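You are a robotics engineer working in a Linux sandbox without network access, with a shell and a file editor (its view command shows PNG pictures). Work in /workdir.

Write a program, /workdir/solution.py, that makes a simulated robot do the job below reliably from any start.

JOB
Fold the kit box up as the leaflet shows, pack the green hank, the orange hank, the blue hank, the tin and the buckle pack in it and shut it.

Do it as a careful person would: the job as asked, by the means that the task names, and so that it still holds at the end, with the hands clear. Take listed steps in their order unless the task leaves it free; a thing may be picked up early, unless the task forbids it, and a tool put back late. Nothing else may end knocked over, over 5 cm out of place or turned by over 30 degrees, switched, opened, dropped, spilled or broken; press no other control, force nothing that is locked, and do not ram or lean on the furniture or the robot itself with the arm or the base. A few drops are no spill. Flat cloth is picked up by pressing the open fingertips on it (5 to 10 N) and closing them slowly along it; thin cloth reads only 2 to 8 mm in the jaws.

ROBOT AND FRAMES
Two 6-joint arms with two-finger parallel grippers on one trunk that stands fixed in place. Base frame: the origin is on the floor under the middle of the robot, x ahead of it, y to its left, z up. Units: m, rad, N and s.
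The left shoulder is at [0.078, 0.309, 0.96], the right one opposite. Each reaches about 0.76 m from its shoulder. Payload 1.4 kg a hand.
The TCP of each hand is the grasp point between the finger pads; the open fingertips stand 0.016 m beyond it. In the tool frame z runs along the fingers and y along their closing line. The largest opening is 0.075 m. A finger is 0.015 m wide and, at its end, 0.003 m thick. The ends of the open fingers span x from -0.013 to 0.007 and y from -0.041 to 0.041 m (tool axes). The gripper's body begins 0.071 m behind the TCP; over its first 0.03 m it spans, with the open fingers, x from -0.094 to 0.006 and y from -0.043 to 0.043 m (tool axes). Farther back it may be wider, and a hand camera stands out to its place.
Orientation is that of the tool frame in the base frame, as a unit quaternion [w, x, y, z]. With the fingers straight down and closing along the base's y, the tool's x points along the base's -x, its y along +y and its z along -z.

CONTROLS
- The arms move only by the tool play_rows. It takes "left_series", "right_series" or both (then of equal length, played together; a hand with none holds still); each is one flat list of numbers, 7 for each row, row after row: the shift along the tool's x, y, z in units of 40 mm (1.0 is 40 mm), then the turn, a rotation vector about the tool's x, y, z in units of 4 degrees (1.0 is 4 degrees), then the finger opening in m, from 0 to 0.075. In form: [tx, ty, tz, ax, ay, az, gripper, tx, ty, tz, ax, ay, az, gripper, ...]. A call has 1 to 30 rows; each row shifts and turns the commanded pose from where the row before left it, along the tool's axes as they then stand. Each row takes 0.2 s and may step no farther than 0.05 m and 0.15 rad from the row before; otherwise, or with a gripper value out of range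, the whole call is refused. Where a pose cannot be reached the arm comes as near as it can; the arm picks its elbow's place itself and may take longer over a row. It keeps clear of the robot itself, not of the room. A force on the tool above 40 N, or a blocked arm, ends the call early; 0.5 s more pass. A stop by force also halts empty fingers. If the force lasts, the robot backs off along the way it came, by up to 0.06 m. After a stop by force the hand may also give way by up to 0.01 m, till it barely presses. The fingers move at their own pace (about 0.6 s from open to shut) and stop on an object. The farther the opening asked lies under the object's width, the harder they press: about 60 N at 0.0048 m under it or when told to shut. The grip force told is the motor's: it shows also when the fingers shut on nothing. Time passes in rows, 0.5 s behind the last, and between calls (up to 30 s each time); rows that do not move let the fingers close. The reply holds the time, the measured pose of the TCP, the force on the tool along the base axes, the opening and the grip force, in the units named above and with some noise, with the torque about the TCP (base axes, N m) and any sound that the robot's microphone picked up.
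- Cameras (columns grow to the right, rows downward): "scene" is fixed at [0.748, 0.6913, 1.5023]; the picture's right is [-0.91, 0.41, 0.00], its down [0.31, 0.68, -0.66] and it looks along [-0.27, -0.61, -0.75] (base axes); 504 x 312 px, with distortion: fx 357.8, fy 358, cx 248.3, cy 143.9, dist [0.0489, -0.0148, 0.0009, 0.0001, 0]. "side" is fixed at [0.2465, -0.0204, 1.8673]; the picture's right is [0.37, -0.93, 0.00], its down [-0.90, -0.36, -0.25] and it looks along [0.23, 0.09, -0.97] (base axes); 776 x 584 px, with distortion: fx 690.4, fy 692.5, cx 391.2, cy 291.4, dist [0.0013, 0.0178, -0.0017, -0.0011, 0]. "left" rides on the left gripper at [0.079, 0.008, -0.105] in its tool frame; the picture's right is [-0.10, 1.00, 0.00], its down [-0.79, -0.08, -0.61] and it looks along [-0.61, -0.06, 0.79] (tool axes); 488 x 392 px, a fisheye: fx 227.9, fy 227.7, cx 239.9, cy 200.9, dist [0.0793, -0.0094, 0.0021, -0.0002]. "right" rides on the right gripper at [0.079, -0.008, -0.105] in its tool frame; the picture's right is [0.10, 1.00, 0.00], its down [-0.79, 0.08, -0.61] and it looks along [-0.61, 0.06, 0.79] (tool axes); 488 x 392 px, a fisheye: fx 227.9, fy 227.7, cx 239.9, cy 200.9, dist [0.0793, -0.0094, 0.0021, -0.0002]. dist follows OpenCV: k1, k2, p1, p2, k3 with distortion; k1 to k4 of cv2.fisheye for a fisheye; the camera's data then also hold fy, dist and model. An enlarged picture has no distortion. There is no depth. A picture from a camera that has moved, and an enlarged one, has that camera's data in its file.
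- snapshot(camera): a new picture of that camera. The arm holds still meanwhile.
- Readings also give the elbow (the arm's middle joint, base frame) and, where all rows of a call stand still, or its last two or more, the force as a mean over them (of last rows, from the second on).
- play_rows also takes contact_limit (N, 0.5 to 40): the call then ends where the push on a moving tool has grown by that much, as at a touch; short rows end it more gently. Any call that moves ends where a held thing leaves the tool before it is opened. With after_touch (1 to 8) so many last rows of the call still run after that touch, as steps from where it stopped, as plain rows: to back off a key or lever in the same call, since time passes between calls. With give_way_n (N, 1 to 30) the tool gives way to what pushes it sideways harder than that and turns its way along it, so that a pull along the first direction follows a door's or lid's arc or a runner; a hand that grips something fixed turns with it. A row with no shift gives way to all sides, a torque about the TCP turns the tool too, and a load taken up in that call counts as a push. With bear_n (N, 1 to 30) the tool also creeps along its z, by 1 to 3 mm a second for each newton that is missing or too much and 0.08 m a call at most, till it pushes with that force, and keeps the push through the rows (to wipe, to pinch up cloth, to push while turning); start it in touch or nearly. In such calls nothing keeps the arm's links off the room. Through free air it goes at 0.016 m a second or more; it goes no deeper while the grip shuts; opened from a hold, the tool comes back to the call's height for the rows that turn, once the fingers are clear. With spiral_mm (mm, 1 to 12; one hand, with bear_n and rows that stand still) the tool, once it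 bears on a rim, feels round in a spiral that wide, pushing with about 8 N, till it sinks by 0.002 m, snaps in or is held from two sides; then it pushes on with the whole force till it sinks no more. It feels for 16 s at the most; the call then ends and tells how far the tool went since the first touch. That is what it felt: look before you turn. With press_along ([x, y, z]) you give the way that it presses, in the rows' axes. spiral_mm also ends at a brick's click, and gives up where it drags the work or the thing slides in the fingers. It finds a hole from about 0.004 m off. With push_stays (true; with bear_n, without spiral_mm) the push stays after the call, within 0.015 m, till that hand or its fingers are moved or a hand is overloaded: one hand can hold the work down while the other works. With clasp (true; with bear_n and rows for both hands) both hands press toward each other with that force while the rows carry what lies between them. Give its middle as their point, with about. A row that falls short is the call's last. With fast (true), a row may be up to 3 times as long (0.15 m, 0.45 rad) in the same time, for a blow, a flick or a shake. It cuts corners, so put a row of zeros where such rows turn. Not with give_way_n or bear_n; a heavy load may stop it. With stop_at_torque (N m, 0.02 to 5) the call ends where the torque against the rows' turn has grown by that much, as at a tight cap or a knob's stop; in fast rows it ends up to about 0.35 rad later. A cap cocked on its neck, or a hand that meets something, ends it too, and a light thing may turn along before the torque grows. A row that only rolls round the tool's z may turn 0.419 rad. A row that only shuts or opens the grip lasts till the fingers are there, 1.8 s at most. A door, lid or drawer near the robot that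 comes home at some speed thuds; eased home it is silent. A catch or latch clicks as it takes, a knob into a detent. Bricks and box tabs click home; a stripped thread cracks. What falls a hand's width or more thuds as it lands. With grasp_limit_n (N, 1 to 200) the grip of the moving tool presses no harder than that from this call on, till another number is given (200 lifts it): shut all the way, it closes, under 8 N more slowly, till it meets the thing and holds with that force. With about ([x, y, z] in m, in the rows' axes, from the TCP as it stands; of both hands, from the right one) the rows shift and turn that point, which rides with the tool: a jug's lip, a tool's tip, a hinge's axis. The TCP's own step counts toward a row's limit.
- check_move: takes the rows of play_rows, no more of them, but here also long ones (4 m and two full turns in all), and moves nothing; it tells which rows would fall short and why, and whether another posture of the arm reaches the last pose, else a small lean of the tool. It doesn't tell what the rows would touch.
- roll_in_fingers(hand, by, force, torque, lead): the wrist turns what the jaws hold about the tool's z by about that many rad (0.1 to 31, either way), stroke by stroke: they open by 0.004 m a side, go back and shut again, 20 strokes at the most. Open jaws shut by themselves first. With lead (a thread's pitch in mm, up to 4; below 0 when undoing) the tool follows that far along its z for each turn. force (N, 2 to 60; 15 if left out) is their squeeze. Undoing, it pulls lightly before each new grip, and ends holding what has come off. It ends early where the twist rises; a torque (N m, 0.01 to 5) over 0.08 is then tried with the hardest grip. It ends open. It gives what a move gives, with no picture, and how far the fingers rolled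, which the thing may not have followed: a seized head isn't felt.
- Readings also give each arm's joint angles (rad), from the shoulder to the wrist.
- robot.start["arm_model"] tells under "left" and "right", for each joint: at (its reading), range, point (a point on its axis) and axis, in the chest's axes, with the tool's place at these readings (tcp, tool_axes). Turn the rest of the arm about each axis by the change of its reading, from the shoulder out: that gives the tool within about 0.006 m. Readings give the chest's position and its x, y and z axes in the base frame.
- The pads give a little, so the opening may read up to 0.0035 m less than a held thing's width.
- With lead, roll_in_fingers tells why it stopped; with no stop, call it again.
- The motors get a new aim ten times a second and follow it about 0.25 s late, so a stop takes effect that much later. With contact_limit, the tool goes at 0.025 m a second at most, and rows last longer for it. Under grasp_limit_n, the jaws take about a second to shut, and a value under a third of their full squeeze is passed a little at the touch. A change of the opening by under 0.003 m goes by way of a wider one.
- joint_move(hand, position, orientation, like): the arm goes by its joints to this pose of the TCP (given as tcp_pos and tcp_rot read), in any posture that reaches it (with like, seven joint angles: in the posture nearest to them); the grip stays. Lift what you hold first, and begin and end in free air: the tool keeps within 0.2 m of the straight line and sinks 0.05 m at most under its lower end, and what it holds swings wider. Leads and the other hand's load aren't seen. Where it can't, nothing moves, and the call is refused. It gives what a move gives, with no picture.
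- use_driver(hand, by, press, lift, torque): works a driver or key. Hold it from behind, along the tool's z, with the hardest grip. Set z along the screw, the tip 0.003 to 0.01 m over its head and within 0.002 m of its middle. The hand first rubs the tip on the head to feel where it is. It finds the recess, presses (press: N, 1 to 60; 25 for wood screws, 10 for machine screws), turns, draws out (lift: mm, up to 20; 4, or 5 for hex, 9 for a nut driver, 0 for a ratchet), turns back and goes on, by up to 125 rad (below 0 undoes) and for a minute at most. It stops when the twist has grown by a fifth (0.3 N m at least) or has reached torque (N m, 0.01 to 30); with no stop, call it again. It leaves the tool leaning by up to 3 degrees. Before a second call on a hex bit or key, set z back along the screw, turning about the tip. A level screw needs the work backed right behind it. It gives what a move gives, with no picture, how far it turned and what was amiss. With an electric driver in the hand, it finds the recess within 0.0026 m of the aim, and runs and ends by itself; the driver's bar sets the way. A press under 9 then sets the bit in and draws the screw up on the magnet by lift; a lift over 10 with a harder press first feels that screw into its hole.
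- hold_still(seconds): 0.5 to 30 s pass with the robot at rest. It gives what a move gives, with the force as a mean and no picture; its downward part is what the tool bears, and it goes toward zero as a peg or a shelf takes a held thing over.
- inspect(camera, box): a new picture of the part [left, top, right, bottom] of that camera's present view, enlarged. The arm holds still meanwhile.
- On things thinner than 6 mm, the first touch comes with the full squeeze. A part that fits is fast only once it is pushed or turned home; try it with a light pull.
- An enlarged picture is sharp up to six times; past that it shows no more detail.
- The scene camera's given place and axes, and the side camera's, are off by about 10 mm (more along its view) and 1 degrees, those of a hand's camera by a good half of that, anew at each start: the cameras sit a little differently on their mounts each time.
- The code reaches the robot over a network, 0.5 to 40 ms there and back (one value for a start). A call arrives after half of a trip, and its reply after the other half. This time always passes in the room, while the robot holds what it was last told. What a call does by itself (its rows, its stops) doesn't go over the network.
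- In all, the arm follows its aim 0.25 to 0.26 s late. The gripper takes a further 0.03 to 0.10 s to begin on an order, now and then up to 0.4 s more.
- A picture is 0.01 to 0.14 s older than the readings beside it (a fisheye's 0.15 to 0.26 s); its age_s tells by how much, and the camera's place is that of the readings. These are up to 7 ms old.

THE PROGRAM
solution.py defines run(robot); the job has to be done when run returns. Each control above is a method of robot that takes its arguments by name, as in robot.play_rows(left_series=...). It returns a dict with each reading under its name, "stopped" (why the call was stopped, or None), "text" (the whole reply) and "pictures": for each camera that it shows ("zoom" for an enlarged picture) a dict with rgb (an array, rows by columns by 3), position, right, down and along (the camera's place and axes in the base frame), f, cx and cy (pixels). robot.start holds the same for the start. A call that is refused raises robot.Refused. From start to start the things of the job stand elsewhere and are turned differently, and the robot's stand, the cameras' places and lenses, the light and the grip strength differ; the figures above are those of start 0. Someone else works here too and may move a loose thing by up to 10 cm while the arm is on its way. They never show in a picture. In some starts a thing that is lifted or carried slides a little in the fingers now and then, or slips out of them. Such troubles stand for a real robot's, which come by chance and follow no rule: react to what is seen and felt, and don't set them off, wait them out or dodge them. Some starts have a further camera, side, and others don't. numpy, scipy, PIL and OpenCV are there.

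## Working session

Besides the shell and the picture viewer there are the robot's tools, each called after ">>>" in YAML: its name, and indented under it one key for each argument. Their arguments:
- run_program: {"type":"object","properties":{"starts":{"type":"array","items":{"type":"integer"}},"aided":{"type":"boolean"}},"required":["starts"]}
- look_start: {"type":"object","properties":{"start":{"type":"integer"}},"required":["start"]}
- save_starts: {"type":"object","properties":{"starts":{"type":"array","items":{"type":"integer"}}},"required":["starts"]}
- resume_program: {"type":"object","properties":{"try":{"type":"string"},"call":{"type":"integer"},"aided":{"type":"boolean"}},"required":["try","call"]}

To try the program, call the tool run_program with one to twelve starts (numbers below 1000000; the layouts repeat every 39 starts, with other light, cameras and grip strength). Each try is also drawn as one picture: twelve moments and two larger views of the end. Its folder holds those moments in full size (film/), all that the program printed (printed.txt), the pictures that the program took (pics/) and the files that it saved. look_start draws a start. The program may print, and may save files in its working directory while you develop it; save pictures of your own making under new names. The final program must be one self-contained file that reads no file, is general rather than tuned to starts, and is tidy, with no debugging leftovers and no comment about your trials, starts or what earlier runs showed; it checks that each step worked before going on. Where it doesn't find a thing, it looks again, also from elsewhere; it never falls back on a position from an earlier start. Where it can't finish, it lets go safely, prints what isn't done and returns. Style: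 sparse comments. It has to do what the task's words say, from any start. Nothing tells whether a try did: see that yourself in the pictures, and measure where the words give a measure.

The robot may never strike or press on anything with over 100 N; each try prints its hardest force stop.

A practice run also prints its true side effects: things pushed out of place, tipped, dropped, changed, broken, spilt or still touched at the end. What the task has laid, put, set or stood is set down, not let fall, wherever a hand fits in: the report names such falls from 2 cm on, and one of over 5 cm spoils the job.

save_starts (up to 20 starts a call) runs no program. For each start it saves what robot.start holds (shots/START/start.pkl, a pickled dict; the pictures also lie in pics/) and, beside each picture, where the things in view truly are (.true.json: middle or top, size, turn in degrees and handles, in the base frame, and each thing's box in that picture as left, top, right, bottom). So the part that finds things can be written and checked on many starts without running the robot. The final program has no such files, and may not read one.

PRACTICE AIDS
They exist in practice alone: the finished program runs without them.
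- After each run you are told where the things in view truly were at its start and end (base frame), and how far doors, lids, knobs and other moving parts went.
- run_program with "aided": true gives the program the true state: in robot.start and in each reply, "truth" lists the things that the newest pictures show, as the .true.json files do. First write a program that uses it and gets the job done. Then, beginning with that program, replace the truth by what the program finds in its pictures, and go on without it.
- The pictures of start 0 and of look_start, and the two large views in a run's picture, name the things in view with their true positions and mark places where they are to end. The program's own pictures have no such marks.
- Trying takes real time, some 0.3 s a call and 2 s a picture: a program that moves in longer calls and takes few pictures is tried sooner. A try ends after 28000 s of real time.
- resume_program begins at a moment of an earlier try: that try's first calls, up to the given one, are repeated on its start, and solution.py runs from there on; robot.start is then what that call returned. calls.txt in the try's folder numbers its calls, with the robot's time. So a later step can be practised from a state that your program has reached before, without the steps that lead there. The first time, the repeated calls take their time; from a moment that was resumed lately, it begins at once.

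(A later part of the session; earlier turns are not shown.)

```bash
cd /workdir; cat src/b_box.py src/c_world.py
```

```text
# The blank, in its own frame: the origin under the middle of the base, y toward the lid.
CARD = 0.003
Panel = namedtuple("Panel", "parent pivot axis outline")


def cut_panels():
    def panel(parent, pivot, axis, outline):
        return Panel(parent, np.r_[mm(pivot), CARD / 2], np.r_[axis, 0.0], mm(outline))

    def mirrored(half):
        return half + [(-x, y) for x, y in half[::-1]]

    tabs = [(39, -193), (41, -196), (71, -196), (73, -193), (96, -193), (98.6, -141.4)]
    panels = {
        "base": panel(None, (0, 0), (0, 0), mirrored([(101.5, -81.5), (101.5, 81.5)])),
        "front wall": panel("base", (0, -81.5), (-1, 0), mirrored([(103, -135.5), (103, -81.5)])),
        "wall top": panel("front wall", (0, -134.5), (-1, 0), mirrored([(98.6, -141.4), (98.8, -134.5)])),
        "inner wall": panel("wall top", (0, -141.4), (-1, 0), mirrored(tabs)),
        "back wall": panel("base", (0, 81.5), (1, 0), mirrored([(101.5, 81.5), (101.5, 135.5)])),
        "lid": panel("back wall", (0, 134.5), (1, 0), mirrored([(98, 134.5), (98, 289)])),
        "flap": panel("lid", (0, 287.6), (1, 0), mirrored([(92.6, 287.6), (80.6, 333)]))}
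    side = np.array([(101.5, -79), (154.5, -79), (154.5, 79), (101.5, 79)])
    ear = np.array([(105, 78.3), (153, 78.3), (153, 118.5), (143, 138.2), (105, 138.2)])
    wing = np.array([(97, 141.3), (106, 143), (115.2, 149), (124.5, 159.5), (133.3, 173.5), (142, 190.8),
                     (142, 263.9), (97, 281)])
    for s, word in ((-1, "left"), (1, "right")):
        panels[f"{word} side"] = panel("base", (s * 101.5, 0), (0, -s), side * [s, 1])
        panels[f"{word} front ear"] = panel(f"{word} side", (0, -78.3), (-1, 0), ear * [s, -1])
        panels[f"{word} back ear"] = panel(f"{word} side", (0, 78.3), (1, 0), ear * [s, 1])
        panels[f"{word} wing"] = panel("lid", (s * 97, 0), (0, -s), wing * [s, 1])
    return panels


def rim(outline, step=0.006):
    """Points along an outline, each with its outward direction."""
    ends = np.roll(outline, -1, 0)
    sense = np.sign(np.sum(outline[:, 0] * ends[:, 1] - outline[:, 1] * ends[:, 0]))
    rows = []
    for a, b in zip(outline, ends):
        length, d = norm(b - a), unit(b - a)
        if length > 0.008:
            n = max(1, int(length / step))
            along = 0.002 + (np.arange(n) + 0.5) / n * (length - 0.004)
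            rows += [(*(a + d * s), sense * d[1], -sense * d[0]) for s in along]
    return np.array(rows)


def ring(outline, step=0.03):
    sides = zip(outline, np.roll(outline, -1, 0))
    points = np.vstack([np.linspace(a, b, int(norm(b - a) / step) + 1, endpoint=False) for a, b in sides])
    return np.c_[points, np.full(len(points), CARD / 2)]


PANELS = cut_panels()
CREASES = list(PANELS)[1:]
RIMS = {name: rim(p.outline) for name, p in PANELS.items()}
RINGS = {name: ring(p.outline) for name, p in PANELS.items()}
HULLS = {name: cv2.convexHull(p.outline.astype(np.float32))[:, 0].astype(float) for name, p in PANELS.items()}


def fold(angles, R=np.eye(3), t=np.zeros(3)):
    """Each panel's turn and shift for these crease angles (degrees), with the base at R, t."""
    places = {"base": (R, t)}
    for name in CREASES:
        panel = PANELS[name]
        R, t = places[panel.parent]
        E = turn(panel.axis, angles.get(name, 0))
        places[name] = R @ E, t + R @ (panel.pivot - E @ panel.pivot)
    return places


def riders(crease):
    """The panels that turn with a crease."""
    return [crease] + [name for child in CREASES if PANELS[child].parent == crease for name in riders(child)]


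def inside(hull, points):
    d = np.roll(hull, -1, 0) - hull
    return (d[:, 0] * (points[:, None, 1] - hull[:, 1]) >= d[:, 1] * (points[:, None, 0] - hull[:, 0])).all(1)


def cast(places, eye, points):
    """The nearest panel on each ray from the eye through a point, and its distance as a share of the point's."""
    share, who = np.full(len(points), np.inf), np.full(len(points), -1)
    for i, (name, (R, t)) in enumerate(places.items()):
        e, rays = R.T @ (eye - t), (points - eye) @ R
        for z in (0, CARD):
            s = (z - e[2]) / (rays[:, 2] + 1e-12)
            hit = (s > 0) & (s < share) & inside(HULLS[name], e[:2] + s[:, None] * rays[:, :2])
            share[hit], who[hit] = s[hit], i
    return who, share


def slabs(places):
    """The panels as blocks: axes, middle and half sizes."""
    blocks = []
    for name, (R, t) in places.items():
        low, high = np.r_[PANELS[name].outline.min(0), 0], np.r_[PANELS[name].outline.max(0), CARD]
        blocks.append((R, R @ (low + high) / 2 + t, (high - low) / 2))
    return blocks


def gaps(blocks, centres, radii):
    """For each pose, the least gap between its spheres and the blocks."""
    gap = np.full(len(centres), 1.0)
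    for R, middle, half in blocks:
        d = abs((centres - middle) @ R) - half
        gap = np.minimum(gap, (norm(np.maximum(d, 0), axis=-1) + np.minimum(d.max(-1), 0) - radii).min(-1))
    return gap


ARM_ERRORS = 22
BOX = 2 * ARM_ERRORS
APEXES = np.array([[0.0057, -0.0395, TIP], [0.0057, 0.0395, TIP]])


def placed(view, position, A):
    return {**view, "position": position, "right": A[:, 0], "down": A[:, 1], "along": A[:, 2]}


def sample(image, pixels):
    pixels = pixels.astype(np.float32)
    return cv2.remap(image, pixels[..., 0], pixels[..., 1], cv2.INTER_LINEAR)


def balanced(view):
    """The picture in units of the table's white."""
    image = view["rgb"].astype(np.float32)
    light = image.sum(2) + 1
    pale = (np.ptp(image, axis=2) < 0.073 * light) & (light > np.percentile(light, 70))
    return image / (np.median(image[pale], 0) if pale.sum() > 50 else np.float32(200))


def card_map(image):
    """1 where a balanced picture shows card, -1 where it shows the table, and 0 elsewhere."""
    r, g, b = np.moveaxis(cv2.GaussianBlur(image, (0, 0), 0.8), 2, 0)
    light = (r + g + b) / 3 + 1e-3
    warm, hue = (r - b) / light, (g - b) / (r - b + 1e-6)
    card = (warm > 0.28) & (warm < 0.95) & (hue > 0.3) & (hue < 0.72) & (light > 0.1)
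    return card.astype(np.float32) - ((abs(warm) < 0.16) & (light > 0.42))


def uncovered(camera, centres, radii):
    """The pixels that none of these spheres hides."""
    mask = np.ones(camera["rgb"].shape[:2], np.uint8)
    circle = np.exp(2j * np.pi * np.arange(12) / 12)
    for centre, radius in zip(centres, radii):
        ray = unit(centre - camera["position"])
        if ray @ camera["along"] > 0.1:
            side = unit(np.cross(ray, camera["down"]))
            ring = centre + radius * (np.outer(circle.real, side) + np.outer(circle.imag, np.cross(ray, side)))
            cv2.fillPoly(mask, [project(camera, ring).clip(-9999, 9999).astype(np.int32)], 0)
    return mask


def shadow(camera, places):
    """The pixels that the card covers, at half size."""
    mask = np.zeros((np.array(camera["rgb"].shape[:2]) + 1) // 2, np.uint8)
    rings = [RINGS[name] @ R.T + t for name, (R, t) in places.items()]
    pixels = (project(camera, np.vstack(rings)) * 8).clip(-99999, 99999).astype(np.int32)
    for ring in np.split(pixels, np.cumsum([len(ring) for ring in rings[:-1]])):
        cv2.fillPoly(mask, [ring], 1, shift=4)
    return mask


def open_edges(camera, places, names, clear=()):
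    """Both ends, in the picture, of each piece of these panels' edges that no card hides."""
    rims = [(np.c_[RIMS[name][:, :2], np.full(len(RIMS[name]), CARD / 2)] @ places[name][0].T + places[name][1],
             RIMS[name][:, 2:] @ places[name][0][:, :2].T, RIMS[name][:, :1:-1] * [-1, 1] @ places[name][0][:, :2].T)
            for name in names]
    X, out, along = map(np.concatenate, zip(*rims))
    eye, solid = camera["position"], {name: place for name, place in places.items() if name not in clear}
    keep = (cast(solid, eye, X + out * 0.001)[1] > 0.96) & (unit(X - eye) @ camera["along"] > 0.3)
    return project(camera, (X - along * 0.003)[keep]), project(camera, (X + along * 0.003)[keep])


def find_fingertips(view):
    """Where the open fingers end in their own camera's picture, or None."""
    expected = project(placed(view, view["mount"], view["axes"]), APEXES)
    light, found = view["rgb"].astype(np.float32).max(2), []
    for x, y in expected.astype(int):
        patch = cv2.resize(light[y - 30:y + 45, x - 30:x + 31], None, fx=4, fy=4, interpolation=cv2.INTER_CUBIC)
        level = (np.percentile(patch[-60:], 20) + np.percentile(patch[:120], 30)) / 2
        labels = cv2.connectedComponents((patch < level).astype(np.uint8))[1]
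        low = labels[-8:][labels[-8:] > 0]
        if not len(low):
            return None
        rows, columns = np.nonzero(labels == np.bincount(low).argmax())
        top = rows.min()
        if top < 8 or np.ptp(columns[rows < top + 16]) > 48:
            return None
        found.append([(columns[rows < top + 8].mean() + 0.5) / 4 + x - 30.5, top / 4 + y - 30.5])
    split = np.diff(found - expected, axis=0)[0]
    return np.array(found) if abs(split[0]) < 18 and abs(split[1]) < 4.5 else None


class World:
    """A Kalman filter over both arms' errors, the box's place and its crease angles.

    An arm's errors are its joints' offsets and sag, its foot's shift and tilt, and its camera's shift and tilt.
    """

    def __init__(self, arms):
        self.arms = arms
        arm = [0.01, 0.012, 0.012, 0.04, 0.04, 0.04, *rad([0.08, 0.1, 0.4, 0.7]), *[0.0015] * 3, 0.008, 0.014, 0.004,
               0.004, 0.004, 0.006, *[0.011] * 3]
        self.P = np.diag(np.square(arm * 2 + [0.01, 0.01, 0.03] + [1e-3] * len(CREASES)))
        self.x = np.zeros(len(self.P))

    def errors(self, hand):
        return self.x[HANDS.index(hand) * ARM_ERRORS:][:ARM_ERRORS]

    def weight_moments(self, hand, q):
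        p, R, P, A = self.arms[hand].fk(q, True)
        centres = np.array([(P[1] + P[2]) / 2, (P[2] + P[3]) / 2, P[4], P[5], p + R @ [-0.04, 0, -0.09]])
        weights = np.array([13.7, 9.8, 4.4, 3.9, 6.9])
        levers = np.array([weights[j - 1:] @ (centres[j - 1:] - P[j]) for j in (1, 2, 3, 4)])
        return A[1:5, 1] * levers[:, 0] - A[1:5, 0] * levers[:, 1]

    def tool(self, hand, q, slopes=False):
        """The tool's true pose at these joint readings, and how it moves with the arm's errors."""
        arm, e, moments = self.arms[hand], self.errors(hand), self.weight_moments(hand, q)
        p, R, J = arm.jacobian(q + e[:6] + np.r_[0, e[6:10] * moments, 0])
        E, foot = expm(e[13:16]), arm.points[0]
        p, R = foot + E @ (p - foot) + e[10:13], E @ R
        if not slopes:
            return p, R
        stand = np.eye(6)
        stand[:3, 3:] = -skew(p - foot)
        return p, R, np.hstack([J, J[:, 1:5] * moments, stand])

    def readings(self, hand, p, R, q):
        """The joint readings, near q, at which the tool truly has this pose."""
        limits = self.arms[hand].limits
        for _ in range(30):
            a, B, J = self.tool(hand, q, True)
            miss = np.r_[p - a, 0.2 * logm(R @ B.T)]
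            if norm(miss) < 1e-4:
                break
            J = J[:, :6] * np.repeat([1, 0.2], 3)[:, None]
            step = J.T @ np.linalg.solve(J @ J.T + 1e-4 * np.eye(6), miss)
            q = np.clip(q + step * min(1, 0.5 / abs(step).max()), limits[:, 0] + 0.02, limits[:, 1] - 0.02)
        if norm(miss) > 0.008:
            raise Trouble(f"the {hand} hand cannot reach its aim")
        return q

    def camera(self, view):
        """A hand picture's camera at its true place, and how that place moves with the state."""
        e, k = self.errors(view["hand"]), HANDS.index(view["hand"]) * ARM_ERRORS
        p, R, J = self.tool(view["hand"], view["q"], True)
        position = p + R @ (view["mount"] + e[16:19])
        J[:3] -= skew(position - p) @ J[3:]
        H = np.zeros((6, len(self.x)))
        H[:, k:k + 16], H[:3, k + 16:k + 19], H[3:, k + 19:k + 22] = J, R, R
        return placed(view, position, R @ expm(e[19:22]) @ view["axes"]), H

    def place(self):
        return self.x[BOX:BOX + 3].copy()

    def put(self, place, shift, degrees):
        k = slice(BOX, BOX + 3)
        self.x[k], self.P[k], self.P[:, k] = place, 0, 0
        self.loosen(shift, degrees)

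    def frame(self, box=None):
        box = self.x[BOX:] if box is None else box
        return expm(EZ * box[2]), np.array([box[0], box[1], TABLE])

    def angles(self, box=None):
        return dict(zip(CREASES, deg((self.x[BOX:] if box is None else box)[3:])))

    def places(self, box=None):
        return fold(self.angles(box), *self.frame(box))

    def loosen(self, shift, degrees):
        k = np.arange(BOX, BOX + 3)
        self.P[k, k] += np.square([shift, shift, rad(degrees)])

    def expect(self, crease, degrees, spread):
        i = BOX + 3 + CREASES.index(crease)
        self.P[i], self.P[:, i] = 0, 0
        self.x[i], self.P[i, i] = rad(degrees), rad(spread) ** 2

    def unsettle(self, crease, degrees):
        i = BOX + 3 + CREASES.index(crease)
        self.P[i, i] += rad(degrees) ** 2

    def see_fingertips(self, view):
        found = find_fingertips(view)
        if found is None:
            return

        def expected(e):
            return project(placed(view, view["mount"] + e[:3], expm(e[3:]) @ view["axes"]), APEXES).ravel()

        k, before = HANDS.index(view["hand"]) * ARM_ERRORS + 16, self.x.copy()
        for _ in range(3):
            e, H = self.x[k:k + 6], np.zeros((4, len(self.x)))
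            H[:, k:k + 6] = np.array([(expected(e + d) - expected(e)) / 1e-5 for d in np.eye(6) * 1e-5]).T
            gain = self.P @ H.T @ np.linalg.inv(H @ self.P @ H.T + np.eye(4) * 0.16)
            self.x = before + gain @ (found.ravel() - expected(e) + H @ (self.x - before))
        self.P -= gain @ H @ self.P

    def silhouette(self, camera, box):
        """Points on the card's edges that stand against the table: place, direction, outward normal and panel."""
        places, eye, rows = self.places(box), camera["position"], []
        for i, (name, (R, t)) in enumerate(places.items()):
            at, out, e = RIMS[name][:, :2], RIMS[name][:, 2:], R.T @ (eye - t)
            z = np.where((((e[:2] - at) * out).sum(1) > 0) == (e[2] > CARD / 2), 0, CARD)
            rows.append((np.c_[at, z] @ R.T + t, np.c_[-out[:, 1], out[:, 0], 0 * z] @ R.T,
                         np.c_[out, z / CARD - 0.5] @ R.T, np.full(len(z), i)))
        X, D, out, who = map(np.concatenate, zip(*rows))
        N = unit(np.cross(D, X - eye))
        N *= np.sign((N * out).sum(1))[:, None]
        pixels, size = project(camera, X), np.array(camera["rgb"].shape[1::-1])
        keep = ((pixels > 4) & (pixels < size - 5)).all(1) & (unit(X - eye) @ camera["along"] > 0.2)
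        for beside in (0.003, 0.022):
            keep[keep] = cast(places, eye, (X + N * norm(X - eye, axis=1)[:, None] * beside)[keep])[0] < 0
        return X[keep], D[keep], N[keep], who[keep]

    def motion(self, X, who, box):
        """How points on the panels move with the box's place and creases."""
        places, M = self.places(box), np.zeros((len(X), 3, len(box)))
        M[:, 0, 0] = M[:, 1, 1] = 1
        M[:, :, 2] = np.cross(EZ, X - places["base"][1])
        for i, name in enumerate(PANELS):
            own = who == i
            while name != "base" and own.any():
                panel = PANELS[name]
                R, t = places[panel.parent]
                M[own, :, 3 + CREASES.index(name)] = np.cross(R @ panel.axis, X[own] - R @ panel.pivot - t)
                name = panel.parent
        return M

    def linearised(self, camera, box):
        """The silhouette's pixels, their outward normals, and their shifts with the camera's and the box's state."""
        X, D, N, who = self.silhouette(camera, box)
        pixels = project(camera, X)
        G = np.stack([(project(camera, X + e) - pixels) / 1e-4 for e in np.eye(3) * 1e-4], 2)
        normal = unit(np.einsum("nij,nj->ni", G, D))[:, ::-1] * [1, -1]
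        normal *= np.sign(np.einsum("ni,nij,nj->n", normal, G, N))[:, None]
        g = np.einsum("ni,nij->nj", normal, G)
        J = np.c_[-g, -np.cross(X - camera["position"], g), np.einsum("nj,njk->nk", g, self.motion(X, who, box))]
        return pixels, normal, J

    def varied(self, camera, d):
        A = expm(d[3:6]) @ np.c_[camera["right"], camera["down"], camera["along"]]
        return placed(camera, camera["position"] + d[:3], A), self.x[BOX:] + d[6:]

    def search(self, first, S, labels):
        """The change of the camera's and the box's state that lays the card's shape best over the labels."""
        prior, spread = np.linalg.inv(S), np.sqrt(S.diagonal())

        def score(d):
            camera, box = self.varied(first, d)
            return cv2.sumElems(labels * shadow(camera, self.places(box)))[0] - 25 * np.sqrt(1 + d @ prior @ d)

        d = np.zeros(len(S))
        J = self.linearised(*self.varied(first, d))[2][:, :9]
        if len(J) < 10:
            return d
        root = np.linalg.cholesky(S[:9, :9])
        _, sizes, V = np.linalg.svd(J @ root / np.sqrt(len(J)), full_matrices=False)
        ways = [(size, np.r_[root @ v / size, d[9:]]) for size, v in zip(sizes, V)]
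        creases = [(spread[i], np.eye(len(d))[i]) for i in range(9, len(d)) if spread[i] > rad(2)]
        best = score(d)
        for step in (16, 8, 4, 2):
            for _ in range(6):
                before = best
                moves = [[way * step * k for k in (-2, -1, 1, 2)] for size, way in ways if size > step / 8]
                moves += [[way * rad(step / 2) * k for k in range(-6, 7) if 0 < rad(step / 2) * abs(k) < 4 * size]
                          for size, way in creases]
                for line in moves:
                    best, d = max([(best, d)] + [(score(d + move), d + move) for move in line], key=lambda e: e[0])
                if best < before + 5:
                    break
        return d

    def clash(self, view):
        """The share of the card, as it is believed to lie, in whose place a picture shows the table."""
        camera = self.camera(view)[0]
        labels = (card_map(balanced(view)) * uncovered(camera, *view["arm"]))[::2, ::2]
        labels = labels[shadow(camera, self.places()) > 0]
        return (labels < 0).sum() / max(500, (labels != 0).sum())

    def gauge(self, view, crease, angles):
        """The crease's angle at which its panel's edges, also those before other card, show best; and by how much."""
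        image, camera = balanced(view), self.camera(view)[0]
        light = cv2.GaussianBlur(np.log(image.mean(2) + 0.06), (0, 0), 0.7)
        clear = uncovered(camera, *view["arm"]) & past_fingers(camera, image)
        labels, moving = (card_map(image) * clear)[::2, ::2], riders(crease)
        free = clear.astype(np.float32)
        for a, b in zip(*open_edges(camera, self.places(), set(PANELS) - set(moving), moving)):
            cv2.line(free, *np.round([a, b]).astype(int).tolist(), 0.3, 3)
        free *= clear

        def score(angle):
            places = fold({**self.angles(), crease: angle}, *self.frame())
            a, b = open_edges(camera, places, moving)
            area = cv2.sumElems(labels * shadow(camera, places))[0] / 5
            if not len(a):
                return area
            across = unit(b - a)[:, ::-1] * [1, -1]
            lines = np.linspace(a, b, 5, axis=1)[:, :, None] + np.arange(-3, 4)[:, None] * across[:, None, None]
            profile = sample(light, lines.reshape(len(a), -1, 2)).reshape(len(a), 5, -1).mean(1)
            step = abs(profile[:, 2:] - profile[:, :-2]).max(1)
            weight = norm(b - a, axis=1) * sample(free, (a + b)[None] / 2)[0]
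            return area + weight @ (np.minimum(step / 0.14, 1) - 0.5)

        scores = np.convolve(np.pad([score(angle) for angle in angles], 1, "edge"), [0.25, 0.5, 0.25], "valid")
        best = angles[scores.argmax()]
        return best, scores.max() - scores[abs(angles - best) > 15].max()

    def fit(self, view):
        """Fits the card to a hand picture; gives the share of its silhouette that matched."""
        image = balanced(view)
        brown, light = image[..., 0] - image[..., 2], image.mean(2)
        first, H = self.camera(view)
        clear = uncovered(first, *view["arm"])
        H = np.vstack([H, np.eye(len(self.x))[BOX:]])
        noise = np.diag(np.square([0.0006] * 3 + [0.0025] * 3 + [1e-5] * (len(H) - 6)))
        d = self.search(first, H @ self.P @ H.T + noise, (card_map(image) * clear)[::2, ::2])
        jump = np.r_[np.zeros(BOX), d[6:]] ** 2
        P = self.P + np.diag(np.where(jump > 4 * self.P.diagonal(), jump, 0))
        S = H @ P @ H.T + noise
        prior = np.linalg.inv(S)
        for reach in (8, 6, 4, 3, 2, 2):
            pixels, normal, J = self.linearised(*self.varied(first, d))
            if len(J) < 25:
                return 0
            offset, found = find_edges(brown, light, pixels, normal, reach)
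            seen = sample(clear * np.float32(1), pixels[None])[0] > 0.9
            step = np.zeros(len(d))
            for _ in range(4):
                miss = offset - J @ step
                weight = found * seen / (1 + (miss / (0.3 * reach)) ** 2) / (0.5 * reach) ** 2
                information = J.T @ (J * weight[:, None]) + prior
                step = np.linalg.solve(information, J.T @ (weight * offset) - prior @ d)
            d = d + step
        matched = (found & seen & (abs(miss) < 1)).sum()
        share = matched / max(50, (seen & (sample(light, pixels[None])[0] > 0.3)).sum())
        if share > 0.5:
            gain = P @ H.T @ prior
            self.x = self.x + gain @ d
            P -= gain @ (S - np.linalg.inv(information)) @ gain.T
            self.P = (P + P.T) / 2
        return share


def find_edges(brown, light, pixels, normal, reach):
    """How far along each normal the card gives way to the table, and whether it does."""
    steps = np.arange(-reach - 4, reach + 4.01, 0.5)
    lines = pixels[:, None] + steps[None, :, None] * normal[:, None]
    B, L = cv2.GaussianBlur(sample(brown, lines), (9, 1), 1.6), sample(light, lines)
    before, after = B[:, 1:-15], B[:, 15:-1]
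    drop = (B[:, 6:-10] - B[:, 10:-6]) * ((L[:, 15:-1] > 0.45) & (before > 0.1) & (after < 0.6 * before)) + 1e-6
    best = (drop * (1 - 0.3 * (steps[8:-8] / reach) ** 2)).argmax(1)
    k, i = best.clip(1, drop.shape[1] - 2), np.arange(len(best))
    a, b, c = drop[i, k - 1], drop[i, k], drop[i, k + 1]
    return steps[k + 8] + 0.5 * np.clip(0.5 * (a - c) / (a - 2 * b + c - 1e-9), -1, 1), (b > 0.04) & (best == k)
```

```bash
cd /workdir; cat dev/h.py dev/cl.py dev/sm.py dev/ed.py; cat solution.py; cat src/a_geometry.py | sed -n 1,196p; nproc; free -g; df -h /workdir | tail -1
```

```text
# development harness: logging, checkpoints
import sys,os,pickle,glob,time
exec(open('/workdir/dev/lib.py').read())
import types; sys.modules['job']=types.ModuleType('job'); Place.__module__='job'; sys.modules['job'].Place=Place
LOG=open('log.txt','a') if 'runs' in os.getcwd() else sys.stdout
def log(*a): print(*a,file=LOG,flush=True)
def save(path,rgb): cv2.imwrite(path,np.ascontiguousarray(rgb[...,::-1]))
def draw(c,places,k=1,col=(0,255,0)):
    im=cv2.resize(c['rgb'],None,fx=k,fy=k,interpolation=cv2.INTER_CUBIC)
    for n,(R,t) in places.items():
        P=np.c_[PANELS[n].outline,np.full(len(PANELS[n].outline),CARD/2)]@R.T+t
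        Q=np.concatenate([np.linspace(a,b,8) for a,b in zip(P,np.roll(P,-1,0))])
        u=(project(c,Q)+.5)*k-.5
        cv2.polylines(im,[np.round(u*16).clip(-1e6,1e6).astype(np.int32)],True,col,1,cv2.LINE_AA,4)
    return im
def truth(g):
    T=g.reply.get('truth') or []
    return {t['name'][8:]:round(t['now']) for t in T if 'now' in t and t['name'].startswith('kit') and abs(t['now'])>.6},[(*t['centre'][:2],t['yaw'],t['tilt']) for t in T if t['name']=='kit box']
f1=lambda v:' '.join('%.0f'%x for x in v)
def state(g,tag,hs=HANDS):
    R0,t0=g.world.frame(); out=['%.0f'%g.reply['t'],tag]; o=np.array([0,0,TIP])
    for h in hs:
        p,R=g.pose(h); a,B=g.world.tool(h,g.aim[h])
        out+=[h[0].upper(),'tip',f1(R0.T@(p+R@o-t0)*1e3),'| miss',f1(R0.T@(a+B@o-p-R@o)*1e3),'| F',f1(R0.T@np.array(g.reply[h+'_contact_force'])),'| w %.1f g %.0f'%(g.opening(h)*1e3,g.reply[h+'_grip_force'])]
    if os.path.exists('/workdir/JE'): out+=['je',deg(g.sent(hs[0])-g.q[hs[0]]).round(1)]
    out+=[l for l in g.reply['text'].split('\n') if not l.startswith(('left','right','chest','t:'))]
    if 'truth' in g.reply: out+=truth(g)
    log(*out)
def keep(g,tag=''):
    os.makedirs('st',exist_ok=True); d={k:v for k,v in g.__dict__.items() if k not in('robot','world','arms','reply')}
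    pickle.dump((d,g.world.x,g.world.P,g.robot.start.get('arm_model')),open('st/%.1f.pkl'%g.reply['t'],'wb')); log('keep',tag,'t',g.reply['t'],'call',getattr(g.robot,'n','?'))
class Count:
    def __init__(s,robot,n): s.robot=robot; s.start=robot.start; s.Refused=robot.Refused; s.n=n; s.t=robot.start['t']
    def __getattr__(s,name):
        f=getattr(s.robot,name)
        def call(**k):
            r=f(**k); s.n+=1; return r
        return call
def resume(robot,run,cls,n=0):
    f=min(glob.glob(f'/workdir/runs/{run}*/st/*.pkl'),key=lambda x:abs(float(os.path.basename(x)[:-4])-robot.start['t'])); log('from',f,robot.start['t'])
    d,x,P,m=pickle.load(open(f,'rb')); robot.start['arm_model']=m; robot.start.setdefault('chest position',[0,0,.96])
    g=cls(Count(robot,n)); g.__dict__.update(d); g.world.x,g.world.P=x,P; return g
NS=[0]
def show(g,v,k=1):
    NS[0]+=1; os.makedirs('my',exist_ok=True); save('my/%03d.png'%NS[0],draw(g.world.camera(v)[0],g.world.places(),k))
    pickle.dump((v,g.world.x,g.world.P,g.reply.get('truth')),open('my/%03d.pkl'%NS[0],'wb'))
def peek(g,at,half=50,cam='side'):
    c=pickle.load(open('/workdir/shots/%d/start.pkl'%int(os.getcwd().split('start')[-1].split('_')[0]),'rb'))['pictures'][cam]; R0,t0=g.world.frame()
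    u=project(c,R0@mm(at)+t0); H,W=c['rgb'].shape[:2]; hy=half*H/W; x=np.clip(u[0],half,W-half); y=np.clip(u[1],hy,H-hy)
    z=g.robot.inspect(camera=cam,box=[int(x-half),int(y-hy),int(x+half),int(y+hy)])['pictures']['zoom']
    NS[0]+=1; os.makedirs('my',exist_ok=True); save('my/%03d.png'%NS[0],z['rgb'])
class Dev(Job):
    def go(s,goals,*a):
        super().go(goals,*a); s.record(goals)
    def record(s,goals):
        with open('arrivals.txt','a') as f:
            for h in goals: print(s.reply['t'],HANDS.index(h),*np.r_[s.aim[h],s.lead[h],s.q[h]].round(4),file=f)
    def seen(s,v,m): show(s,v); log('  look',NS[0],v['hand'],'%.2f'%m,{k:round(a) for k,a in s.world.angles().items() if abs(a)>1},s.world.x[BOX:BOX+3]*[1e3,1e3,57.3])
    def trace(s,tag,h,*a):
        if a and isinstance(a[0],Stroke): k=a[0]; log('  stroke',k.name,'flip',k.flip,'lean',k.lean,'tilt',k.tilt,'along',k.along,'pin %.1f shut %.1f'%(k.pin*1e3,k.shut*1e3))
        if tag.startswith('KEEP'):
            if 'truth' in s.robot.start: full(s,tag)
            return keep(s,tag)
        state(s,tag,[h] if h else HANDS)
def calib(g,b):
    w=g.world; w.x[BOX:BOX+3]=b
    for k,(p,yaw,pitch,roll) in enumerate([([.36,.2,.95],35,0,0),([.46,.17,.86],0,28,17),([.42,.16,.84],75,6,-17)]):
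        g.go({h:Key(np.array(p)*[1,sg,1]+[0,.03,0],turn(EZ,-sg*yaw)@expm(rad([sg*roll,-pitch,0]))@DOWN,OPEN) for h,sg in zip(HANDS,(1,-1))})
        for h in HANDS:
            v=g.view(h); w.see_fingertips(v); g.seen(v,w.fit(v))
def zoomhand(g,h,box=(150,120,330,260)):
    z=g.robot.inspect(camera=h,box=list(box))['pictures']['zoom']; NS[0]+=1; os.makedirs('my',exist_ok=True); save('my/%03d.png'%NS[0],z['rgb'])
def spy(g,h,c,at,half=40):
    R0,t0=g.world.frame(); u=project(c,R0@mm(at)+t0); x=np.clip(u[0],half,488-half); y=np.clip(u[1],half*.7,392-half*.7); zoomhand(g,h,[int(x-half),int(y-half*.7),int(x+half),int(y+half*.7)])
def bk(g,tip,z,y,w=0.,F=(0,0,0)):
    R0,t0=g.world.frame(); return fingertip(R0@mm(tip)+t0,R0@axes(np.array(z,float),np.array(y,float)),w,R0@np.array(F,float))
class Null:
    def __init__(s,r): s.start=r.start; s.Refused=r.Refused
    def __getattr__(s,n): return lambda **k:{**s.start,'stopped':None,'text':''}
def full(g,tag,cam='side'):
    r=g.robot.snapshot(camera=cam); NS[0]+=1; os.makedirs('my',exist_ok=True); save('my/%03d.png'%NS[0],r['pictures'][cam]['rgb'])
    if 'truth' in r: g.reply['truth']=r['truth']
    state(g,tag)

def attempt(g,*steps):
    import traceback
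    try:
        for n in steps: getattr(g,n)()
        log('ALL DONE')
    except Trouble as e: log('GAVE UP',e)
    except Exception: log(traceback.format_exc())
    g.leave(); full(g,'end','scene')
STEPS=('survey','bend_inner_wall','raise_sides','fold_ears','close_front','fold_lid','pack','shut')
# compact log: python3 dev/cl.py run_glob [from_t] [to_t] [drop-regex]
import sys,re,glob,ast
d=sorted(glob.glob('/workdir/runs/'+sys.argv[1]) or glob.glob('/workdir/runs/'+sys.argv[1]+'*'))[-1]; a=float(sys.argv[2]) if len(sys.argv)>2 else 0; b=float(sys.argv[3]) if len(sys.argv)>3 else 1e9
drop=sys.argv[4] if len(sys.argv)>4 else '^keep'
def short(k): return k.replace('lid wing','w').replace('wing','w').replace('lid flap','flap').replace('right ','R').replace('left ','L').replace('front ear','fe').replace('back ear','be').replace('side','s').replace('front wall','F').replace('wall top','T').replace('inner wall','I').replace('back wall','B')
t=0; prev={'look':{},'true':{}}; print(d)
for l in open(d+'/log.txt'):
    l=l.rstrip(); m=re.match(r'(\d+) ',l)
    if m: t=int(m.group(1))
    kind='look' if l.startswith('  look') else 'true'
    def f(m):
        try: D=ast.literal_eval(m.group(0))
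        except Exception: return m.group(0)
        P=prev[kind]; out=' '.join('%s%d'%(short(k)+'=',v) for k,v in D.items() if abs(P.get(k,0)-v)>=2)
        P.update({k:v for k,v in D.items() if abs(P.get(k,0)-v)>=2}); return '{'+out+'}'
    l=re.sub(r'\{[^}]*\}',f,l); l=re.sub(r'stops so far: \d+, the hardest at \d+ N','',l); l=re.sub(r'\[\(0\.(\d+), (-?[\d.]+), (-?\d+)\.0, (\d+)\)\]',r'@\1,\2,\3,\4',l)
    l=re.sub(r'(\d)\.\d+(?=[ \]]|$)',r'\1',l) if kind=='look' and 0 else l
    l=l.replace('(the readings are from after the stop); the commanded pose is now the measured one','').replace('| ','').replace('  ',' ')
    if kind=='look':
        if '{}' in l and float(l.split()[3])>.7: continue
        l=re.sub(r'\[.*',lambda m:'['+' '.join('%.0f'%float(x) for x in m.group(0).strip('[]').split())+']',l)
    if a<=t<=b and not re.search(drop,l): print(l[:230])
# short summary of runs: milestones, troubles
import sys,glob,re
for d in sorted(glob.glob('/workdir/runs/%s*'%sys.argv[1])):
    out=[]; t=0; acts=[]
    for l in open(d+'/log.txt'):
        w=l.split()
        if not w: continue
        if w[0].isdigit(): t=int(w[0])
        if w[0]=='stroke': acts.append('s')
        elif w[0] in('overfold','slide','lift','roll','raise','pack','lid'): acts.append({'overfold':'o','slide':'S','lift':'L','roll':'R','raise':'U','pack':'p','lid':'D'}[w[0]])
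        elif len(w)>1 and w[1]=='twist': acts.append('t')
        elif len(w)>2 and w[1]=='ear' and w[2]!='left': acts.append('w')
        elif w[0]=='keep' and len(w)>2:
            n=l.split('KEEP')[-1].split(' t ')[0].split(); out.append('%s[%s]%d#%s'%(''.join(x[0] for x in n) if len(n)>1 else n[0][:5],''.join(acts),t,w[-1])); acts=[]
        elif w[0]=='WHY': out.append('<stop@%d %s>'%(t,re.sub(r".*stopped in|\(the readings.*|the force on the tool passed its limit at|; the commanded.*",'',l.strip())[:70]))
        elif w[0] in('TROUBLE','GAVE','ALL','realign') or 'Error' in l or l.startswith('  File'): out.append('<%s@%d>'%(l.strip()[:110],t))
    print(d[14:],' '.join(out),''.join(acts),'end',t,'\n')
class F:
    def __init__(s,n): s.p='/workdir/src/'+n+'.py'; s.s=open(s.p).read()
    def rep(s,a,b):
        assert s.s.count(a)==1,(a,s.s.count(a)); s.s=s.s.replace(a,b); return s
    def cut(s,a,b,new):
        assert s.s.count(a)==1,(a,s.s.count(a)); i=s.s.index(a); j=s.s.index(b,i); s.s=s.s[:i]+new+s.s[j:]; return s
    def __enter__(s): return s
    def __exit__(s,t,*a):
        if t is None: open(s.p,'w').write(s.s)
exec(open('/workdir/dev/h.py').read())
def run(robot):
    attempt(Dev(Count(robot,0)),*STEPS)
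"""Folds the kit box, packs it and shuts it."""
import itertools
from collections import namedtuple
from contextlib import contextmanager, suppress
from functools import cache, partial

import cv2
import numpy as np
from scipy.spatial.distance import cdist
from scipy.spatial.transform import Rotation

rad, deg, norm = np.radians, np.degrees, np.linalg.norm
EX, EY, EZ = np.eye(3)
HANDS = ("left", "right")
JOINTS = [0, 1, 3, 4, 5, 6]
TABLE = 0.74
TIP = 0.016
OPEN = 0.075


class Trouble(Exception):
    pass


class Stopped(Trouble):
    pass


class Lost(Trouble):
    pass


class Moved(Trouble):
    pass


class OutOfReach(Trouble):
    pass


def mm(a):
    return np.array(a, float) / 1000


def unit(v):
    v = np.asarray(v, float)
    return v / (norm(v, axis=-1, keepdims=True) + 1e-12)


def skew(v):
    return np.array([[0, -v[2], v[1]], [v[2], 0, -v[0]], [-v[1], v[0], 0]])


def expm(v):
    return cv2.Rodrigues(np.asarray(v, float))[0]


def logm(R):
    return Rotation.from_matrix(R).as_rotvec()


def turn(axis, degrees):
    return expm(unit(axis) * rad(degrees))


def turns(axis, angles):
    K, a = skew(axis), np.asarray(angles)[..., None, None]
    return np.eye(3) + np.sin(a) * K + (1 - np.cos(a)) * (K @ K)


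def axes(z, y):
    z = unit(z)
    y = unit(y - z * np.dot(y, z))
    return np.c_[np.cross(y, z), y, z]


def wrap(a):
    return (a + np.pi) % (2 * np.pi) - np.pi


def hand_spheres(width):
    """Centre and radius of the spheres that cover a hand, in its tool frame."""
    rows = [(x, y, -90, 27) for x in (-70, -18) for y in (-29, 29)]
    rows += [(-45, 0, -125, 36), (81, 0, -108, 26), (50, 0, -115, 14), (20, 0, -120, 12)]
    for x, y, z, r in ((-38, 12, -56, 17), (-10, 11, -45, 15), (-8, 5, -20, 12), (-4, 2, -3, 9), (-3, 1.5, 10, 6)):
        rows += [(x, side * (width * 500 + y), z, r) for side in (-1, 1)]
    return mm(rows)


class Arm:
    """Kinematics of one arm as its motors read."""

    def __init__(self, model, chest):
        self.q0 = np.array(model["at"])[JOINTS]
        self.limits = np.array(model["range"])[JOINTS]
        self.points = np.array(model["point"])[JOINTS] + chest
        self.axes = unit(np.array(model["axis"])[JOINTS])
        self.p = np.array(model["tcp"]) + chest
        u, _, v = np.linalg.svd(np.array(model["tool_axes"]).T)
        self.R = u @ v
        P, A = self.points, self.axes
        self.out = unit(np.cross(A[1], EZ))
        self.wrist = P[5] + A[5] * (A[5] @ (P[4] - P[5]))
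        fore = unit(P[3] - P[2])
        bow = P[2] + 0.06 * turn(A[1], -76) @ fore
        nose = unit(P[4] - self.wrist)
        self.body = [(1, P[1] + (P[2] - P[1]) * s, 0.042) for s in (0.3, 0.55, 0.8)]
        self.body += [(2, P[2], 0.055), (2, bow, 0.055)]
        self.body += [(2, bow + (P[3] - bow) * s, 0.038) for s in (0.25, 0.45, 0.65)]
        self.body += [(2, P[3] - fore * 0.028 + np.cross(fore, A[1]) * 0.045, 0.04), (2, P[3], 0.047)]
        self.body += [(3, self.wrist + nose * 0.068, 0.035), (3, (P[3] + self.wrist) / 2 + nose * 0.05, 0.034),
                      (4, self.wrist, 0.038)]

    def fk(self, q, full=False):
        R, t, P, A = np.eye(3), np.zeros(3), [], []
        for point, axis, angle in zip(self.points, self.axes, q - self.q0):
            P.append(R @ point + t)
            A.append(R @ axis)
            E = expm(axis * angle)
            t, R = t + R @ (point - E @ point), R @ E
        pose = R @ self.p + t, R @ self.R
        return (*pose, np.array(P), np.array(A)) if full else pose

    def jacobian(self, q):
        p, R, P, A = self.fk(q, True)
        return p, R, np.vstack([np.cross(A, p - P).T, A.T])

    def ik(self, p, R):
        """Joint angles for many poses, and how far each stays inside the joints' ranges (rad)."""
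        p, R = np.reshape(p, (-1, 3)), np.reshape(R, (-1, 3, 3))
        P, A = self.points, self.axes
        wrist = p + R @ (self.R.T @ (self.wrist - self.p)) - P[0]
        swing = wrap(np.arctan2(wrist[:, 1], wrist[:, 0]) - np.arctan2(self.out[1], self.out[0]))
        back = turns(EZ, -swing)
        M = back @ R @ self.R.T

        def flat(v):
            return v @ self.out + 1j * v[..., 2]

        z = M @ A[5]
        side = A[1] @ np.cross(A[4], A[5])
        d5 = (np.arcsin(np.clip(z @ A[1], -1, 1)) - np.arcsin(A[1] @ A[5])) * np.sign(side)
        E5 = turns(A[4], d5)
        pitch = -np.angle(flat(z) / flat(E5 @ A[5]))
        rest = (turns(A[1], pitch) @ E5).transpose(0, 2, 1) @ M @ A[4]
        d6 = np.arctan2(np.cross(A[4], rest) @ A[5], rest @ A[4])
        goal = flat(np.einsum("nij,nj->ni", back, wrist) + P[0] - P[1]) - flat(self.wrist - P[3]) * np.exp(-1j * pitch)
        upper, fore = flat(P[2] - P[1]), flat(P[3] - P[2])
        cos = (abs(goal) ** 2 - abs(upper) ** 2 - abs(fore) ** 2) / (2 * abs(upper) * abs(fore))
        d3 = np.arccos(cos.clip(-1, 1)) + np.angle(fore / upper)
        d2 = -np.angle(goal / (upper + fore * np.exp(-1j * d3)))
        middle = self.limits.mean(1)
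        q = middle + wrap(self.q0 + np.c_[swing * A[0][2], d2, d3, pitch - d2 - d3, d5, d6] - middle)
        room = np.minimum(q - self.limits[:, 0], self.limits[:, 1] - q).min(1)
        return q, np.minimum(room, np.where(cos < 1, np.arccos(cos.clip(-1, 1)), 1 - cos) - 0.3)

    def refine(self, p, R, q):
        for _ in range(20):
            a, B, J = self.jacobian(q)
            miss = np.r_[p - a, 0.2 * logm(R @ B.T)]
            if norm(miss) < 5e-5:
                break
            J[3:] *= 0.2
            q = q + J.T @ np.linalg.solve(J @ J.T + 1e-4 * np.eye(6), miss)
        return q

    def spheres(self, Q, width=OPEN, laden=False):
        """Centres (pose, sphere, 3) and radii of the spheres that cover the arm and its hand."""
        Q = np.reshape(Q, (-1, 6)) - self.q0
        R, t, links = np.eye(3), np.zeros(3), []
        for point, axis, angles in zip(self.points, self.axes, Q.T):
            E = turns(axis, angles)
            t, R = t + (R @ (point - E @ point)[..., None])[..., 0], R @ E
            links.append((R, t))
        hand = np.vstack([hand_spheres(width), mm([(x, 0, 4, 14) for x in (-33, 0, 33)])[:3 * laden]])
        parts = self.body + [(5, self.p + self.R @ s[:3], s[3]) for s in hand]
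        return np.stack([links[k][0] @ c + links[k][1] for k, c, _ in parts], 1), np.array([r for *_, r in parts])


def project(camera, points):
    view = np.array([camera["right"], camera["down"], camera["along"]])
    x, y, z = np.moveaxis((np.asarray(points, float) - camera["position"]) @ view.T, -1, 0)
    k = camera.get("dist")
    if camera.get("model") == "fisheye":
        r = np.hypot(x, y) + 1e-12
        a = np.arctan2(r, z)
        scale = a * np.polyval([k[3], k[2], k[1], k[0], 1], a * a) / r
        u, v = x * scale, y * scale
    else:
        u, v = x / np.maximum(z, 1e-3), y / np.maximum(z, 1e-3)
        if k is not None:
            r2 = np.minimum(u * u + v * v, 2)
            g = np.polyval([k[4], k[1], k[0], 1], r2)
            u, v = (u * g + 2 * k[2] * u * v + k[3] * (r2 + 2 * u * u),
                    v * g + k[2] * (r2 + 2 * v * v) + 2 * k[3] * u * v)
    return np.stack([camera["f"] * u + camera["cx"], camera.get("fy", camera["f"]) * v + camera["cy"]], -1)
2
               total        used        free      shared  buff/cache   available
Mem:               3           0           3           0           0           3
Swap:              0           0           0
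/dev/vda        252G  3.3G   78G   5% /
```

```bash
cd /workdir; python3 dev/sm.py 085; python3 dev/cl.py 085_start1/ 60 130
```

```text
085_start1 bent[sss]54#34 <stop@109  row 2 (left hand): the arm was blocked (hand on something outside)> rs[Sssso]131#72 ls[SSssoo]216#120 <GAVE UP could not fold the left front ear in@281> ttttttt end 287 

085_start17 bent[sss]53#34 rs[Sssoo]134#78 ls[sSsso]209#117 lfe[tww]248#138 rfe[tw]278#155 lbe[tw]310#172 rbe[tw]341#189 lifte[oL]380#207 <stop@428  row 16 (right hand): the held thing left the tool> <GAVE UP could not close the front wall@546> RRRRRRRSRRR end 551 

085_start36 bent[ssss]65#40 <stop@115  row 2 (left hand): the arm was blocked (hand on something outside)> <TROUBLE raise the left side the box is not as expected@149> <stop@149 WHY ['right hand out of reach, approached as far as the arm can: row 6> <stop@149  row 2 (left hand): the arm was blocked (hand on something outside)> ls[SSssoSSoo]203#127 rs[sSssoo]285#166 <TROUBLE fold the left front ear in the box is not as expected@337> <TROUBLE fold the left front ear in the box is not as expected@337> <TROUBLE fold the left front ear in the box is not as expected@337> <GAVE UP could not fold the left front ear in@389> SSSStw end 395 

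085_start4 bent[sss]52#34 <stop@93  row 2 (left hand): the arm was blocked (hand on something outside)> rs[Ssso]111#64 <stop@132  row 9 (left hand):  40 N > ls[SSssssSSSsSSSoSSSSo]331#180 <stop@550 WHY ['right hand out of reach, approached as far as the arm can: row 6> <TROUBLE fold the left front ear in an arm fell short of its aim@550> <GAVE UP could not fold the left front ear in@550> SSSSStSSStSSStSSStSSStS end 568 

/workdir/runs/085_start1/
66 slid R tip -148 -165 35 miss -8 -1 -9 F 1 1 5 w 1.8 g 37 {I=23 T=26} @425,0.007,1,0
 look 14 right 0.93 {T=8 I=25} [423 16 2]
68 placed R tip -32 -205 65 miss 1 -0 -0 F 3 -0 -2 w 59.5 g 0 {I=14 T=18} @424,0.008,1,0
 stroke right side flip 1 lean 20 tilt 34 along -1 pin 15.0 shut 11.3
75 gripped R tip 118 -57 -4 miss 2 2 5 F 6 -1 22 w 64.6 g 11 {} @426,0.008,2,0
 look 16 right 0.95 {Rs=2} [427 14 3]
81 after R tip 118 -54 84 miss -0 -1 -1 F -6 -1 -1 w 74.4 g 0 {Rs=2} @429,0.007,2,0
 look 17 left 0.70 {} [427 14 3]
 stroke right side flip -1 lean -20 tilt 34 along 1 pin 15.0 shut 11.2
88 gripped L tip 117 59 -4 miss 3 -4 6 F 4 -0 21 w 66.1 g 12 {} @432,0.007,2,0
 look 18 left 0.75 {Rs=13} [426 14 4]
94 after L tip 124 54 82 miss 0 -2 1 F -1 1 -3 w 75.0 g 0 {Rs=14} @427,0.007,3,0
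 look 19 left 0.98 {Rs=15} [423 14 4]
 stroke right side flip 1 lean -20 tilt 48 along 1 pin 16.1 shut 12.0
103 gripped L tip 117 56 -1 miss 2 -1 4 F 4 -2 22 w 67.8 g 11 {} @427,0.007,3,0
 look 20 left 0.99 {Rs=22} [415 16 4]
109 after L tip 133 49 80 miss -2 1 3 F -2 1 0 w 75.1 g 0 {Rs=22} @418,0.008,3,0
 look 22 left 0.70 {} [414 16 4]
overfold right side 152 left 1.54 1
WHY ['stops so far: 1', 'stopped in row 2 (left hand): the arm was blocked (hand on something outside); the commanded pose is now the measured one']
stopped stopped in row 2 (left hand): the arm was blocked (hand on something outside); the commanded pose is now the measured one
126 stop L tip 84 45 33 miss 0 0 -0 F 1 1 2 w 0.3 g 0 R tip -24 -41 4 miss 5 -4 -1 F 1 1 -0 w 0.1 g 0 stops so far: 1 stopped in row 2 (left hand): the arm was blocked (hand on something outside); the commanded pose is now the mea
 look 23 left 0.66 {Rs=91 Rfe=-12 Rbe=-22} [380 16 12]
```

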